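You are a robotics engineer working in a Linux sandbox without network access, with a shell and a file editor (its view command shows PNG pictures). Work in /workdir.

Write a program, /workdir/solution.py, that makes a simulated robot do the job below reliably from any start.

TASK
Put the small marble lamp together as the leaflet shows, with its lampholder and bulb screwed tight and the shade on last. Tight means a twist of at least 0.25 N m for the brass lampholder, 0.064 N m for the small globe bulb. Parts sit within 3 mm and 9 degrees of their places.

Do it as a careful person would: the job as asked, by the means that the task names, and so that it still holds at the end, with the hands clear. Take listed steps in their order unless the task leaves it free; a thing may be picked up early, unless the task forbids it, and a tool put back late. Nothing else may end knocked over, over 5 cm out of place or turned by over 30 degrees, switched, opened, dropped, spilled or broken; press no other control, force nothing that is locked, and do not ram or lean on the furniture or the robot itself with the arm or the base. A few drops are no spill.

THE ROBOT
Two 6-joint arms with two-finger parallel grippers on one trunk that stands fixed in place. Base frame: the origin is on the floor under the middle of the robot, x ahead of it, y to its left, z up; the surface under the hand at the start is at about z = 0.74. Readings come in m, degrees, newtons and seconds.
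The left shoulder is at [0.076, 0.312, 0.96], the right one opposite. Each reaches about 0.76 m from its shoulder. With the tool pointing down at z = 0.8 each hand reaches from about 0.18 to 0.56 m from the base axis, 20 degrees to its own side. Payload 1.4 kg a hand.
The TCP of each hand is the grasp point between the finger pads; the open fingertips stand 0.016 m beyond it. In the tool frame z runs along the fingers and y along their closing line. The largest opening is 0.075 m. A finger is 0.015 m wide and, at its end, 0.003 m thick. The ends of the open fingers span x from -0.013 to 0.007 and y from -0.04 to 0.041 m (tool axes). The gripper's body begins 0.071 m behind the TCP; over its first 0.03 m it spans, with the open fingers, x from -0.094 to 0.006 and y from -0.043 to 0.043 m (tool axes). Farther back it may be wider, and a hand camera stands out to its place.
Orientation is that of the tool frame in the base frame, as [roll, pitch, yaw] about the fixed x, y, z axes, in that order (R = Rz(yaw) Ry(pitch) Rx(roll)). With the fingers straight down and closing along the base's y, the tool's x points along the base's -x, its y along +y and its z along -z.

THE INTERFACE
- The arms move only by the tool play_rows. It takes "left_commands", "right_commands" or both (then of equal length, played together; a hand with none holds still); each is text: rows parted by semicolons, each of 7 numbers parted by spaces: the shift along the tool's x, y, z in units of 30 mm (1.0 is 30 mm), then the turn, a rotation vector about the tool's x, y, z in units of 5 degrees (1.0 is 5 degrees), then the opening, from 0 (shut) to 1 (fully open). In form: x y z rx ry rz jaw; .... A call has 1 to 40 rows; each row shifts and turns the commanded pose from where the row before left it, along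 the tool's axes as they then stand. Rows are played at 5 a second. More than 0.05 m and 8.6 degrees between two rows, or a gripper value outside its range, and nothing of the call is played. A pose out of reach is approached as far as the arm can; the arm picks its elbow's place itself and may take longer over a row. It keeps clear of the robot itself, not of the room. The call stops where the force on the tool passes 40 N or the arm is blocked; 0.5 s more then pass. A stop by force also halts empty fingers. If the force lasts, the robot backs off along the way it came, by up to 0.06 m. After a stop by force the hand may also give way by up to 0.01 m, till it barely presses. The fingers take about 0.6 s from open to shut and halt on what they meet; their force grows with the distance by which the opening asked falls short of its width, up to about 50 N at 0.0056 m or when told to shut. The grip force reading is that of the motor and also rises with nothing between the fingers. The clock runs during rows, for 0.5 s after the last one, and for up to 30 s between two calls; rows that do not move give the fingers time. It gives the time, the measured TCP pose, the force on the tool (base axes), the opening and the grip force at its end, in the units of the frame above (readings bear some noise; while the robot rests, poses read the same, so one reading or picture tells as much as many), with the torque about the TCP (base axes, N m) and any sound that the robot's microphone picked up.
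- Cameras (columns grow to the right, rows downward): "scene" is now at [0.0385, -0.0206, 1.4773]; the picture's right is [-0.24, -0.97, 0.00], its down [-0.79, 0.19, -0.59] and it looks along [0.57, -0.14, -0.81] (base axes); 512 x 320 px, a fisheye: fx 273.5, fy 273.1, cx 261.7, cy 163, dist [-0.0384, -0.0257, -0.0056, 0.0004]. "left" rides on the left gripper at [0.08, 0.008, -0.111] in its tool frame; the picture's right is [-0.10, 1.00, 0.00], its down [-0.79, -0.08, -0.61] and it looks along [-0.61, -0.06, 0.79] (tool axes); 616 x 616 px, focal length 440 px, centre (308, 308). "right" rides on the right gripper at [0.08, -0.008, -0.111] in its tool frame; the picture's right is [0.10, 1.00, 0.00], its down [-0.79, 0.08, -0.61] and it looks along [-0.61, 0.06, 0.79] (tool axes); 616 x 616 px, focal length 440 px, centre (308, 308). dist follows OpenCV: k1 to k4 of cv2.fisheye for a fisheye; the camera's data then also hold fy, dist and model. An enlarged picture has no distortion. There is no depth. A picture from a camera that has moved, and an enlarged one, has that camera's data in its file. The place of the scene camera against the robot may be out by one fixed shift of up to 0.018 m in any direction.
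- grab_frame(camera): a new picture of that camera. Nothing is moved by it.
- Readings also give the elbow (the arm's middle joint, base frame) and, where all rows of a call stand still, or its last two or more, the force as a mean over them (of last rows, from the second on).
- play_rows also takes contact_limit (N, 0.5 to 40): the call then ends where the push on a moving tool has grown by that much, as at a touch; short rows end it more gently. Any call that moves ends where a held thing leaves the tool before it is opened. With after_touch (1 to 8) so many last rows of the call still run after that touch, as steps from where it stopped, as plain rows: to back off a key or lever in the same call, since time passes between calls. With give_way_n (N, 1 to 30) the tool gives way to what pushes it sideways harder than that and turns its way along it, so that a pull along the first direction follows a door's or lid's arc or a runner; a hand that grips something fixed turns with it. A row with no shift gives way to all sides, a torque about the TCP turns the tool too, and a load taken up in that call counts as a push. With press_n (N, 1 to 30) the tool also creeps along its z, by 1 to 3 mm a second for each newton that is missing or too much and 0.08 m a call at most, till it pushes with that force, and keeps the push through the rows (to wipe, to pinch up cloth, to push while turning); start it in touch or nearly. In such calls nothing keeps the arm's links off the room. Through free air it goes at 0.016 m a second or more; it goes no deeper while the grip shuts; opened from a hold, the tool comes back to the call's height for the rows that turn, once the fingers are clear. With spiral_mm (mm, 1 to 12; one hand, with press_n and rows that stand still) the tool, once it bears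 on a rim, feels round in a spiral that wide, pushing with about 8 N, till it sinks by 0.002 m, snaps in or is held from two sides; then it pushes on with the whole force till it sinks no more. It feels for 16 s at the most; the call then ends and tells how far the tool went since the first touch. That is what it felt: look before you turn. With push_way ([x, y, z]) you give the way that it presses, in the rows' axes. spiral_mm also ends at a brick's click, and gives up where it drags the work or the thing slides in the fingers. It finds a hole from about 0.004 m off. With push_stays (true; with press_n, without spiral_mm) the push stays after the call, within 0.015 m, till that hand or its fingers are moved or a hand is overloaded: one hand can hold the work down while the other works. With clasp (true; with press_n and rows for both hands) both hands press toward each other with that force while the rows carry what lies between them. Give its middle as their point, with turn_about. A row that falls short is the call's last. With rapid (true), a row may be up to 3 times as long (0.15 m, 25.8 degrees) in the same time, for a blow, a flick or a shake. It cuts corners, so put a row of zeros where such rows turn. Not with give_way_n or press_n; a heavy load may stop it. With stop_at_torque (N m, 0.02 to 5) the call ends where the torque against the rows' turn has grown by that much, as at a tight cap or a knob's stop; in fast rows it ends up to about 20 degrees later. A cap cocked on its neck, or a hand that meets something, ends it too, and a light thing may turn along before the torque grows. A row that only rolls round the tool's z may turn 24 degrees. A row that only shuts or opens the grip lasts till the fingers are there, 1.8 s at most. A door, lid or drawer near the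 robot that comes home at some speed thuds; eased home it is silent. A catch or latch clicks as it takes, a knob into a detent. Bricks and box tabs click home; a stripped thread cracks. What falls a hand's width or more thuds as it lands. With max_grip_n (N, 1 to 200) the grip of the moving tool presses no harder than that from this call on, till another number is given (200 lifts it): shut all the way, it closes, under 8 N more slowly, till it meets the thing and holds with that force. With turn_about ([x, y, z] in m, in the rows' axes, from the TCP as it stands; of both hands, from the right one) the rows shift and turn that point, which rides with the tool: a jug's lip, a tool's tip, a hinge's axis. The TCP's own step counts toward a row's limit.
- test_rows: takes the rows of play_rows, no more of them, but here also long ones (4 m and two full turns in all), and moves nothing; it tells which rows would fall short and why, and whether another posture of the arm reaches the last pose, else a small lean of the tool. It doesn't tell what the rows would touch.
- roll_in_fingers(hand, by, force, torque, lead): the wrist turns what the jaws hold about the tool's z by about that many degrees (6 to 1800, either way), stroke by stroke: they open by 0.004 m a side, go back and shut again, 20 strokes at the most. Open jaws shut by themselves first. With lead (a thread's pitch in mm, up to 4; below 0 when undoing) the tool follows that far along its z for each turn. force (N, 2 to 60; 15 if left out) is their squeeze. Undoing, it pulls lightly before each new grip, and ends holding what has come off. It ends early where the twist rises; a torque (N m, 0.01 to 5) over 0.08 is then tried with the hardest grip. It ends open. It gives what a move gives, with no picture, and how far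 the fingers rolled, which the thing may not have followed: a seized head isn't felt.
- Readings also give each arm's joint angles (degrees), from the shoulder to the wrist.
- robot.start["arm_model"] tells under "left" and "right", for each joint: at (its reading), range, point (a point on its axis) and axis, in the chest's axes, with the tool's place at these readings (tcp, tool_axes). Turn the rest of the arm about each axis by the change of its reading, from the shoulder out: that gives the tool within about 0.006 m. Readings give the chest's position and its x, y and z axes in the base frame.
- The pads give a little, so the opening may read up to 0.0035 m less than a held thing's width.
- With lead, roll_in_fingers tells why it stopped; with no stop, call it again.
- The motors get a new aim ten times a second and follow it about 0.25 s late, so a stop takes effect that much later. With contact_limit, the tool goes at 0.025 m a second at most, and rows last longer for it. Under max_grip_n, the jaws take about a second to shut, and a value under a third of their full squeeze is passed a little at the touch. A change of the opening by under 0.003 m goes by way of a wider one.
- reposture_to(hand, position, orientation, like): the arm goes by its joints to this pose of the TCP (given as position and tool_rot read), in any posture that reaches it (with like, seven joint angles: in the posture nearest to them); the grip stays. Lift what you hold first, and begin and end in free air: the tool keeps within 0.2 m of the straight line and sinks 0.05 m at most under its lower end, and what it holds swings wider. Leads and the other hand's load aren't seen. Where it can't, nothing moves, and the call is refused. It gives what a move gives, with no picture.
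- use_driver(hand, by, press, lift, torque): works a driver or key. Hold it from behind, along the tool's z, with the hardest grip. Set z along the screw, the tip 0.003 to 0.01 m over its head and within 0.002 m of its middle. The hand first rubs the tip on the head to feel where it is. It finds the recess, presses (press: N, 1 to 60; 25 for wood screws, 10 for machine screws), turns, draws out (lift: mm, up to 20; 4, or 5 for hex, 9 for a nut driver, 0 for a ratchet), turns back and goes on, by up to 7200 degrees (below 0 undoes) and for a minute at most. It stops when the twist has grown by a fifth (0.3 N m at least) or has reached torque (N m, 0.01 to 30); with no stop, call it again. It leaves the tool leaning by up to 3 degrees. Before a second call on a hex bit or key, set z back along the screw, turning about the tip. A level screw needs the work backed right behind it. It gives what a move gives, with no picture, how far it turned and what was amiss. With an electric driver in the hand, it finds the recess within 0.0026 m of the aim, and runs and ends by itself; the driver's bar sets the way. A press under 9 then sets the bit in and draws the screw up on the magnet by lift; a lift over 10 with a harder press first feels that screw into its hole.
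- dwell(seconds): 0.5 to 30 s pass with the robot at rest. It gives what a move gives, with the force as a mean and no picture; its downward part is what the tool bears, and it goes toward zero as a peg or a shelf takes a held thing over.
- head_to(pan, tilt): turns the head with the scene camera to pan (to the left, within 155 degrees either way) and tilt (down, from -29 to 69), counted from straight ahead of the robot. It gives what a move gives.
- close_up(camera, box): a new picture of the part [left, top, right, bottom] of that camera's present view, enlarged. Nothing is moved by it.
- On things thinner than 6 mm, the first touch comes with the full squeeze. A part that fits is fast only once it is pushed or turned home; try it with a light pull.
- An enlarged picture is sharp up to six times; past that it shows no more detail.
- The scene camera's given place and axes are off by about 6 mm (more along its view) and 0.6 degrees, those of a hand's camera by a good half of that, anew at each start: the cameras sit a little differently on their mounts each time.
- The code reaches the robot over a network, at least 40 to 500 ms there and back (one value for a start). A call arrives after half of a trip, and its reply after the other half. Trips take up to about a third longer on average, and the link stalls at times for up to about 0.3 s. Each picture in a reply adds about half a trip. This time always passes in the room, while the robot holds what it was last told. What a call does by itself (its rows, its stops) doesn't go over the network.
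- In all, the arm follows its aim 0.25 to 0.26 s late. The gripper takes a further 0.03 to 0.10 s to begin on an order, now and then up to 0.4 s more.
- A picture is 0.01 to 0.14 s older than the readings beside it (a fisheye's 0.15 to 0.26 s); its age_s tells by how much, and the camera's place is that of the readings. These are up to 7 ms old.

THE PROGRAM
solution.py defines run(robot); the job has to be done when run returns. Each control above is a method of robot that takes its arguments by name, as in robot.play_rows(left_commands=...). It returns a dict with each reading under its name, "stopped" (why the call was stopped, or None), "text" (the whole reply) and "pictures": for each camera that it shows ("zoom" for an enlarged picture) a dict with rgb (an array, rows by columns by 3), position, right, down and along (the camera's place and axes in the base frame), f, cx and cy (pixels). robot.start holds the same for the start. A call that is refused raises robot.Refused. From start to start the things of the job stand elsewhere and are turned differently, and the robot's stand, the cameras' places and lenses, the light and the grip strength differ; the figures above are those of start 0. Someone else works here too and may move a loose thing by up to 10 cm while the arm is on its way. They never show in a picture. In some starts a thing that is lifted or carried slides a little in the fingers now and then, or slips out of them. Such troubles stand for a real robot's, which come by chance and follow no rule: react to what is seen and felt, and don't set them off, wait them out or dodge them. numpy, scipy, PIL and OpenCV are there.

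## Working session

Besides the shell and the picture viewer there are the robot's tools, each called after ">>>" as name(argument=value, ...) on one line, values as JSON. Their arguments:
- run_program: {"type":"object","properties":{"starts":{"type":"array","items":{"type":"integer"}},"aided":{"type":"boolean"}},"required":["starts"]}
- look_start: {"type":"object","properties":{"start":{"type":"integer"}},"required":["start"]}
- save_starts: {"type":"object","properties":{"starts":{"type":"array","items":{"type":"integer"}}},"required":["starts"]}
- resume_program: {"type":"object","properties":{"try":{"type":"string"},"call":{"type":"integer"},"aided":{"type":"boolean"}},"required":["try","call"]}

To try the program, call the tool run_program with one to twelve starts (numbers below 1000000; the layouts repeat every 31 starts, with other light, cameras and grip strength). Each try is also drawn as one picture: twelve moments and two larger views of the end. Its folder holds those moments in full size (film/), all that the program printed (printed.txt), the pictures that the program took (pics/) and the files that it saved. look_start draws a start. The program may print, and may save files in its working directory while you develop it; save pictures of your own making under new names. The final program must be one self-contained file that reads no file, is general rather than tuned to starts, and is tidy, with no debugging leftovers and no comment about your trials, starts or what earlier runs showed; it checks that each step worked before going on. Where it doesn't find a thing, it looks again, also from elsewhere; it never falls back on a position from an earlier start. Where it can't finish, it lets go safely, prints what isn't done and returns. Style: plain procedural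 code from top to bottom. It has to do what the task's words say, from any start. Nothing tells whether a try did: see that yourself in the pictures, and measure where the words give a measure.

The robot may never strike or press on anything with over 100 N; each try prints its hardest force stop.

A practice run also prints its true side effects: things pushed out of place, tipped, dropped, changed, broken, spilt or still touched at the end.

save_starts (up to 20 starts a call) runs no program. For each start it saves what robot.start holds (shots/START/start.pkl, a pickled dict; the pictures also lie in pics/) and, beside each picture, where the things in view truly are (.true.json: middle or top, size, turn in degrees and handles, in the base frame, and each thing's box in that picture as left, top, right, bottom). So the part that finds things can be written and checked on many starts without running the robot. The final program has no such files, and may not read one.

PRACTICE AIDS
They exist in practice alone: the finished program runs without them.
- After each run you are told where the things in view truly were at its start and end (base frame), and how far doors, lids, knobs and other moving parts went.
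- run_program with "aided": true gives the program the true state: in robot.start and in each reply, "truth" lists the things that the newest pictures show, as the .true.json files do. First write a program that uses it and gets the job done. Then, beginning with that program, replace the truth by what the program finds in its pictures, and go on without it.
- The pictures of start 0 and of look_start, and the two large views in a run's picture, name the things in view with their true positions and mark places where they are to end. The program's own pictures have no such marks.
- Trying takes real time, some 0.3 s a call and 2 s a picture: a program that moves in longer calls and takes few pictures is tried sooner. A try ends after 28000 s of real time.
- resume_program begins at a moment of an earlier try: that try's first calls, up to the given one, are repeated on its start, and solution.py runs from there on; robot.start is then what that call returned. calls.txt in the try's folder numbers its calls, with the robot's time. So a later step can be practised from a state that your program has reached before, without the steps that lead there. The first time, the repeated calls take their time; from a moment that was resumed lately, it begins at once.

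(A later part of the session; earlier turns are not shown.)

```bash
cd /workdir && cat src/80_job.py src/90_debug.py tools/build.sh tools/lg.sh tools/ed.py tools/t6.py
```

```text
# ---------------------------------------------------------------- handling the parts

def check_hold(arm, kind):
    if abs(arm["opening"] / MM + 1.5 - PARTS[kind]["width"]) > 5:
        raise RuntimeError(f"the {kind} isn't between the fingers")


def pick(w, arm, part, grasp):
    kind = part["kind"]
    park(w, w[OTHER[arm["name"]]])
    arm["jaw"] = min(open_width(kind), FULL_OPENING)
    travel(w, arm, raised(part["T"] @ grasp, hover_height(kind)))
    if not look(w, arm, part):
        raise RuntimeError(f"the {kind} isn't where it was")
    settle(w, arm, raised(part["T"] @ grasp, hover_height(kind) - 0.015), 2 * MM)
    lower(w, arm, raised(part["T"] @ grasp, 3 * MM), 0.012)
    if not look(w, arm, part):
        raise RuntimeError(f"the {kind} isn't where it was")
    settle(w, arm, part["T"] @ grasp, 0.8 * MM)
    set_jaw(w, arm, 0, max_grip_n=PARTS[kind]["force"])
    check_hold(arm, kind)
    grip = inv(true_pose(arm)) @ part["T"]
    arm["held"], arm["grip"], arm["load"], arm["aim"] = part, grip, PARTS[kind]["weight"], arm["read"]
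    lift(w, arm, 0.04)
    check_hold(arm, kind)


def tool_for(w, arm, yaw, height):
    """Where the tool must be for the held part to stand on the lamp's axis."""
    return w["lamp"]["T"] @ upright(UP * height, yaw) @ inv(arm["grip"])


def line_up(w, arm, yaw, height):
    """Hold the part over the lamp, looking and correcting till the pictures agree."""
    for _ in range(5):
        if not look(w, arm, w["lamp"], from_head=True):
            raise RuntimeError("the lamp or the held part isn't where it was")
        way = way_to(arm, tool_for(w, arm, yaw, height))
        if np.linalg.norm(way[:3]) < 1.5 * MM and np.linalg.norm(way[3:]) < 1.2 * DEG:
            return
        settle(w, arm, tool_for(w, arm, yaw, height))


def slide_on(w, arm, step, yaw):
    """Lower the held part over the rod onto the stack."""
    entry, seat = entry_height(step), seat_height(step)
    line_up(w, arm, yaw, entry + 0.008)
    lower(w, arm, tool_for(w, arm, yaw, entry - 0.008), 0.004)
    lower(w, arm, tool_for(w, arm, yaw, entry - 0.03), 0.007, guided=True)
    end = seat + drop_of(step, inv(arm["grip"]))
    lower(w, arm, tool_for(w, arm, yaw, end + 0.006), 0.022, guided=True)
    return lower(w, arm, tool_for(w, arm, yaw, end - 0.001), 0.004, guided=True)


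def swing(w, arm, angle, **options):
    """Turn the tool about the lamp's axis."""
    count, now, axis = int(abs(angle) / (6 * DEG)) + 1, true_pose(arm), w["lamp"]["T"][:3, 3]
    return play(w, arm, [reading_for(arm, twisted(now, np.r_[0, 0, 0, UP * angle * (k + 1) / count], axis))
                         for k in range(count)], **options)


def fit_part(w, step):
    kind = ORDER[step]
    choice = plan(w, step)
    arm, part = choice["arm"], choice["part"]
    pick(w, arm, part, choice["pick"])
    yaw = yaw_of(choice["place"] @ inv(choice["pick"]))
    travel(w, arm, tool_for(w, arm, yaw, entry_height(step) + 0.022))
    left = slide_on(w, arm, step, yaw)
    log("left", left)
    bear_down(w, arm, 0.5)
    let_go(w, arm, open_width(kind))
    part["T"] = w["lamp"]["T"] @ upright(UP * seat_height(step), yaw)
    look(w, arm, part)
    w["things"] = [thing for thing in w["things"] if thing is not part]
    w["lamp"]["shape"] = w["lamp"]["shape"] + lifted(part["shape"], seat_height(step))
    lift(w, arm, entry_height(step) + TABLE + 0.035 - true_pose(arm)[2, 3])


def begin(robot):
    w = {"robot": robot, "things": [], "scene": np.eye(4)}
    for hand in HANDS:
        w[hand] = new_arm(hand, robot.start)
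    robot.head_to(pan=0, tilt=60)
    for hand in HANDS:
        park(w, w[hand])
    w["lens"] = robot.grab_frame(camera="scene")["pictures"]["scene"]
    w["head"] = make_view(w["lens"], np.eye(4))["T"]
    survey(w)
    for hand in HANDS[::-1]:
        park(w, w[OTHER[hand]])
        calibrate(w, w[hand])
    w["done"] = 0
    return w


def run(robot):
    w = begin(robot)
    while w["done"] < 7:
        checkpoint(w, w["done"])
        fit_part(w, w["done"])
        w["done"] += 1
    checkpoint(w, w["done"])


# ================================================================ practice only
import pickle, time, traceback, os, base64, zlib
np.set_printoptions(precision=4, suppress=True, linewidth=220)
DBG = {"n": 0, "calls": 0, "log": open("log.txt", "w"), "truth": {}, "w": None}
U6 = np.repeat([MM, DEG], 3)
KIND = {'tall marble taper': 'taper', 'brass band': 'band', 'green marble block': 'green', 'flared marble block': 'flared', 'small linen lampshade': 'shade', 'brass lampholder': 'holder', 'small globe bulb': 'bulb', 'marble lamp foot': 'foot'}
def log(*a):
    print(f"[{DBG['calls']}]", *a, file=DBG["log"], flush=True)
def fmt(T):
    return f"{(T[:3,3]/MM).round(1)} yaw {yaw_of(T)/DEG:.1f} lean {lean_of(T)/DEG:.1f}"
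def dbg_draw(view, bodies, screens=[]):
    im = np.ascontiguousarray(view['rgb'][..., ::-1]).astype(np.uint8)
    for b in bodies:
        p, _ = outline(view, b, bodies + screens, 5)
        for u, v in project(view, p): cv2.circle(im, (int(round(u * 16)), int(round(v * 16))), 12, (0, 0, 255), -1, cv2.LINE_AA, 4)
    return im
def dbg_save(name, ims):
    h = max(i.shape[0] for i in ims)
    cv2.imwrite(f"o{DBG['calls']:04d}_{name}.jpg", np.hstack([np.pad(i, ((0, h - i.shape[0]), (0, 0), (0, 0))) for i in ims]), [1, 88])
class Spy:
    def __init__(s, r): s.r = r; s.start = r.start; s.Refused = r.Refused
    def __getattr__(s, name):
        def f(**k):
            r = getattr(s.r, name)(**k); DBG["calls"] += 1; DBG["reply"] = r
            if r.get("truth") and r.get("pictures"): DBG["truth"] = r["truth"] + (DBG["truth"] if DBG.get("tcall") == DBG["calls"] - 1 else []); DBG["tcall"] = DBG["calls"]
            if name not in ("grab_frame", "close_up", "test_rows"):
                DBG["move"] = r
                ex = ' | '.join(l for l in r['text'].split('\n') if not l.startswith(('left_', 'right_', 'time', 'chest', 'head', 'truth')) and 'joints allow' not in l)
                if ex or r["stopped"]: log("   !!", name, r["stopped"], ex[:400])
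            return r
        return f
def hook(name):
    def deco(g):
        f = globals().get(name)
        if f: globals()[name] = lambda *a, **k: g(f, *a, **k)
    return deco
def truth_of(thing):
    ts = [t for t in DBG["truth"] if KIND.get(t["name"]) == thing["kind"]]
    if not ts: return ""
    t = min(ts, key=lambda t: np.linalg.norm(t["centre"] - middle_of(thing)))
    return f" TRUE {t['centre']} yaw {t['yaw']} tilt {t['tilt']} z {t['foot_top_z']} diff {((middle_of(thing) - t['centre']) / MM).round(1)}"
@hook("play")
def _(f, w, arm, commands, **k):
    out = f(w, arm, commands, **k); r = DBG["move"]; h = arm["name"]
    log(f"     {h[0]} t{r['time']:.0f} n{len(commands)} true {(true_pose(arm)[:3,3]/MM).round(1)} yaw {yaw_of(true_pose(arm))/DEG:.1f} lag {(twist_between(arm['aim'], arm['read'], arm['read'][:3,3])/U6).round(1)} F {felt(arm)[:3].round(1)} T {felt(arm)[3:].round(2)} Tz {r[h+'_torque'][2]} o {arm['opening']/MM:.1f} g {r[h+'_finger_force']}", k or "")
    return out
@hook("survey")
def _(f, w, *a, **k):
    t = time.process_time(); out = f(w, *a, **k)
    dbg_save("survey", [dbg_draw(DBG["table view"], w["things"])])
    log(f"survey cpu {time.process_time()-t:.1f}", (twist_between(np.eye(4), w["scene"], w["head"][:3, 3]) / U6).round(1))
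    for th in w["things"]: log("  ", th["kind"], fmt(th["T"]), f"{th.get('likeness', 0):.2f}", truth_of(th))
    return out
@hook("table_view")
def _(f, *a, **k):
    DBG["table view"] = f(*a, **k); return DBG["table view"]
@hook("adjust")
def _(f, views, bodies, screens, *a, **k):
    out = f(views, bodies, screens, *a, **k); DBG["fit"] = views, bodies, screens; return out
@hook("see_fingers")
def _(f, arm, picture):
    out = f(arm, picture); (v,), b, _s = DBG["fit"]
    dbg_save("fingers", [dbg_draw(v, b)]); log("fingers", [round(support(v, x, [])[0], 2) for x in b], (arm["errors"][MOUNT] / U6).round(1))
    return out
@hook("look")
def _(f, w, arm, focus, *a, **k):
    T0 = true_pose(arm); g0 = arm.get("grip"); F0 = focus["T"]; t = time.process_time(); ok = f(w, arm, focus, *a, **k); t = time.process_time() - t
    views, copies, screens = DBG["fit"]
    dbg_save("look", [dbg_draw(v, copies, screens) for v in views])
    kinds = (focus["kind"], arm["held"] and arm["held"]["kind"])
    log("look", arm["name"], focus["kind"], ok, f"cpu {t:.1f}", [(c["kind"], *[f"{s:.2f}/{n}" for s, n in (support(v, c, copies + screens) for v in views)]) for c in copies if c["kind"] in kinds],
        "tool", (twist_between(T0, true_pose(arm), T0[:3, 3]) / U6).round(1), "focus", (twist_between(F0, focus["T"], F0[:3, 3]) / U6).round(1)[[0, 1, 2, 5]], truth_of(focus))
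    if arm["held"]: log("    held", fmt(arm["held"]["T"]), "in hand", (twist_between(g0, arm["grip"], np.zeros(3)) / U6).round(1), "to lamp", (apply(inv(w["lamp"]["T"]), arm["held"]["T"][:3, 3]) / MM).round(1), truth_of(arm["held"]))
    return ok
@hook("begin")
def _(f, robot):
    if "STATE" in globals():
        w, DBG["calls"] = pickle.loads(zlib.decompress(base64.b64decode(STATE))); w["robot"] = robot
    else: w = f(robot)
    DBG["w"] = w
    return w
def checkpoint(w, name):
    pickle.dump(({k: v for k, v in w.items() if k not in ("robot", "last look")}, DBG["calls"]), open(f"state_{DBG['calls']}_{name}.pkl", "wb"))
@hook("run")
def _(f, robot):
    t = time.time()
    try: f(Spy(robot))
    except Exception:
        log(traceback.format_exc()); print(traceback.format_exc()[-900:])
    log(f"real {time.time() - t:.0f} cpu {time.process_time():.0f}")
#!/bin/bash
# build.sh [final | state.pkl] [extra.py]
cd /workdir
cat src/[1-8]*.py > solution.py
[ "$1" = final ] && exit
cat src/90_debug.py >> solution.py
for a in "$@"; do case $a in
*.pkl) python3 -c "import base64,zlib,sys;print('STATE=',repr(base64.b64encode(zlib.compress(open('$a','rb').read())).decode()))" >> solution.py;;
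*.py) cat $a >> solution.py;;
esac; done
python3 -c "exec(open('solution.py').read().replace('open(\"log.txt\", \"w\")','None'))"
#!/bin/bash
# lg.sh RUN [from to [moves]]
f=$(ls -d /workdir/runs/$1* | head -1)/log.txt
awk -v a=${2:-0} -v b=${3:-99999} -v m=${4:-0} '{n=$1; gsub(/[\[\]]/,"",n); if ($1 ~ /^\[[0-9]+\]$/) c=n+0; if (c>=a && c<=b && (m || $2 !~ /^[lr]$/)) print}' $f | sed -E 's/ +/ /g; s/\[ /[/g; s/ \]/]/g; s/focus \[0\. 0\. 0\. 0\.\].*//; s/cpu [0-9.]+ //; s/TRUE \[[^]]*\]/TRUE/; s/[(),'"'"']//g'
def sub(f,*pairs):
    f='/workdir/src/'+f;s=open(f).read()
    for a,b in zip(pairs[::2],pairs[1::2]):
        assert s.count(a)==1,(f,s.count(a),a)
        s=s.replace(a,b)
    open(f,'w').write(s)
def func(f,name,new):
    import re
    f='/workdir/src/'+f;s=open(f).read()
    m=re.search(r'^def '+name+r'\(.*?(?=^\S|\Z)',s,re.S|re.M) if 0 else re.search(r'^def '+name+r'\(.*\n(?:(?:[ \t].*)?\n)*',s,re.M)
    assert m,name
    s=s[:m.start()]+(new.strip('\n')+'\n\n\n' if new else '')+s[m.end():]
    open(f,'w').write(s.rstrip('\n')+'\n')
from surv import *
import time
def world(s):
    P,W,th=load_survey(s)
    bands=[b for b in W if b['kind']=='band'];mid=np.mean([b['T'][:3,3] for b in bands],0)
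    if not any(b['kind']=='foot' for b in W): W.append({'kind':'foot','shape':SHAPES['foot'],'T':upright([mid[0]-.085,mid[1]-.275,.74])})
    foot=[b for b in W if b['kind']=='foot'][0];foot['T']=upright(foot['T'][:3,3])
    W.append({'kind':'tray','shape':SHAPES['tray'],'T':upright([*mid[:2],.74])})
    f=f'/workdir/v/extra{s}.pkl'
    if not os.path.exists(f):
        v=mosaic([make_view(p,np.eye(4)) for p in P]);col=colour_masks(v,table_colour(v))
        pickle.dump([(k,find(v,col,k,[])['T']) for k in('leaflet','ring')],open(f,'wb'))
    W+=[{'kind':k,'shape':SHAPES[k],'T':T} for k,T in pickle.load(open(f,'rb'))]
    w={'things':W,'lamp':foot}
    for h in HANDS:
        T=pose([0.17,0.56*SIDE[h],0.98],tool_axes(50*DEG*SIDE[h],20*DEG))
        w[h]=new_arm(h,{h+'_position':T[:3,3],h+'_tool_rot':Rotation.from_matrix(T[:3,:3]).as_euler('xyz',degrees=True),h+'_opening':.075})
    return w
if __name__=='__main__':
  for s in range(16):
    w=world(s);out=[];t=time.time()
    for step in range(10):
        p=plan(w,step);h=p['arm']['name'];a=p['part']['T']@p['pick'];b=w['lamp']['T']@p['place']
        out.append(f"{ORDER[step][:2]} {h[0]} {p['cost']:.1f} {yaw_of(b)/DEG:.0f}/{stance_of(h,b)[4]/DEG:.0f}")
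        w['things']=[t for t in w['things'] if t is not p['part']]
    print(s,' |'.join(out),f'{time.time()-t:.1f}')
```

```bash
cd /workdir && ls runs | tail -12; ls runs/014_start9 | head -100 | tr '\n' ' '; cd tools && python3 t6.py
```

```text
011_start12
011_start13
011_start14
011_start15
011_start8
011_start9
012_start15
012_start4
013_start4
014_start13
014_start4
014_start9
calls.txt film film.png log.txt o0010_survey.jpg o0012_fingers.jpg o0012_look.jpg o0014_fingers.jpg o0014_look.jpg o0016_fingers.jpg o0016_look.jpg o0018_fingers.jpg o0018_look.jpg o0021_fingers.jpg o0021_look.jpg o0023_fingers.jpg o0023_look.jpg o0025_fingers.jpg o0025_look.jpg o0027_fingers.jpg o0027_look.jpg o0029_look.jpg o0033_look.jpg o0039_look.jpg o0047_look.jpg o0050_look.jpg o0072_look.jpg o0075_look.jpg o0079_look.jpg o0088_look.jpg o0092_look.jpg o0098_look.jpg o0105_look.jpg o0111_look.jpg o0138_look.jpg o0141_look.jpg o0145_look.jpg o0153_look.jpg o0158_look.jpg o0166_look.jpg o0169_look.jpg o0187_look.jpg o0190_look.jpg o0194_look.jpg o0200_look.jpg o0207_look.jpg o0227_look.jpg o0230_look.jpg o0234_look.jpg o0240_look.jpg o0248_look.jpg o0252_look.jpg o0270_look.jpg o0273_look.jpg o0277_look.jpg o0286_look.jpg o0292_look.jpg o0311_look.jpg o0314_look.jpg o0319_look.jpg o0328_look.jpg o0336_look.jpg o0341_look.jpg o0360_look.jpg pics printed.txt solution.py state_139_2.pkl state_188_3.pkl state_228_4.pkl state_271_5.pkl state_27_0.pkl state_312_6.pkl state_361_7.pkl state_73_1.pkl 0 ta l 0.2 -90/55 |ba l 0.1 -90/50 |gr l 0.0 -90/45 |ba l 0.0 -90/40 |gr l 0.4 -90/40 |ba l 0.0 -90/40 |fl r 0.0 90/40 |ho r 0.1 90/40 |bu r 0.0 90/45 |sh r 0.1 90/50 2.1
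1 ta l 0.2 -90/55 |ba l 0.1 -90/50 |gr l 0.0 -90/45 |ba l 0.0 -90/40 |gr l 0.0 -90/40 |ba l 0.0 -90/40 |fl r 0.0 90/40 |ho r 0.0 90/40 |bu r 0.0 90/40 |sh r 0.0 90/45 1.8
2 ta l 0.2 -90/55 |ba l 0.1 -90/50 |gr l 0.0 -90/45 |ba l 0.0 -90/40 |gr l 0.0 -90/40 |ba l 0.0 -90/40 |fl l 0.0 -90/40 |ho r 0.0 90/40 |bu r 0.0 90/40 |sh r 0.0 90/40 2.0
3 ta l 0.2 -90/55 |ba l 0.1 -90/50 |gr l 0.0 -90/45 |ba l 0.0 -90/40 |gr r 0.0 90/40 |ba l 0.0 -90/40 |fl l 0.0 -90/40 |ho r 0.0 90/40 |bu r 0.0 90/40 |sh r 0.1 90/50 1.8
4 ta l 0.2 -90/55 |ba l 0.9 -90/50 |gr l 0.0 -90/45 |ba r 0.0 90/40 |gr r 0.0 90/40 |ba l 0.0 -90/40 |fl r 0.1 90/40 |ho r 0.0 90/40 |bu r 0.0 90/40 |sh r 0.0 90/45 2.0
5 ta l 0.5 -90/55 |ba l 0.9 -90/45 |gr l 0.0 -90/45 |ba l 0.0 -90/40 |gr l 0.0 -90/40 |ba l 0.3 -90/30 |fl r 0.0 90/40 |ho r 0.0 90/40 |bu r 0.0 90/40 |sh r 0.1 90/50 2.3
6 ta l 0.2 -90/55 |ba l 0.1 -90/50 |gr l 0.0 -90/45 |ba r 0.0 90/40 |gr l 0.3 -90/40 |ba l 0.0 -90/45 |fl l 0.1 -90/50 |ho r 0.0 90/40 |bu r 0.0 90/40 |sh r 0.1 75/40 2.0
7 ta l 1.5 -90/50 |ba l 0.1 -90/50 |gr l 0.0 -90/45 |ba l 0.0 -90/40 |gr l 0.3 -90/45 |ba l 0.0 -90/40 |fl l 0.0 -90/40 |ho l 0.0 -90/40 |bu l 0.0 -90/45 |sh r 0.1 90/50 2.0
8 ta l 0.2 -90/55 |ba l 0.1 -90/50 |gr l 0.0 -90/45 |ba l 0.0 -90/40 |gr r 0.0 90/40 |ba l 0.0 -90/40 |fl r 0.0 90/40 |ho r 0.0 90/40 |bu r 0.0 90/45 |sh r 0.1 90/50 1.8
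9 ta r 0.2 90/55 |ba l 0.1 -90/50 |gr l 0.0 -90/45 |ba l 0.0 -90/40 |gr l 0.0 -90/40 |ba l 0.0 -90/40 |fl r 0.0 90/40 |ho r 0.0 90/40 |bu r 0.0 90/45 |sh r 0.1 90/50 2.0
10 ta l inf -0/0 |ba l 0.1 -90/50 |gr l 0.0 -90/45 |ba l 0.0 -90/40 |gr l 0.0 -90/40 |ba l 0.0 -90/40 |fl r 0.0 90/40 |ho r 0.0 90/40 |bu r 0.0 90/40 |sh r 0.0 90/45 2.2
11 ta r 0.4 90/55 |ba l 0.1 -90/50 |gr l 0.0 -90/45 |ba l 0.0 -90/40 |gr l 0.0 -90/35 |ba l 0.3 -90/30 |fl r 0.0 90/40 |ho r 0.0 90/40 |bu r 0.0 90/40 |sh r 0.1 90/50 1.9
12 ta r 0.2 90/55 |ba l 0.1 -90/50 |gr l 0.0 -90/45 |ba l 0.0 -90/40 |gr l 0.0 -90/40 |ba l 0.0 -90/40 |fl r 0.1 90/35 |ho r 0.0 90/40 |bu r 0.0 90/40 |sh r 0.1 90/50 2.0
13 ta l 0.2 -90/55 |ba l 0.1 -90/50 |gr l 0.0 -90/45 |ba l 0.0 -90/40 |gr l 0.0 -90/40 |ba l 0.0 -90/40 |fl r 0.0 90/40 |ho r 0.0 90/40 |bu r 0.6 90/50 |sh r 0.1 90/50 2.2
14 ta l 0.2 -90/55 |ba l 0.1 -90/50 |gr l 0.0 -90/45 |ba r 0.0 90/40 |gr l 0.0 -90/40 |ba l 0.0 -90/40 |fl r 0.0 90/40 |ho l 1.1 -90/50 |bu r 0.0 90/40 |sh r 0.1 75/40 2.0
15 ta l 0.2 -90/55 |ba l 0.1 -90/50 |gr l 0.0 -90/45 |ba l 0.0 -90/40 |gr l 0.0 -90/40 |ba l 0.0 -90/40 |fl r 0.1 90/50 |ho l 0.6 -90/45 |bu r 0.0 90/40 |sh r 0.0 90/40 2.0
```

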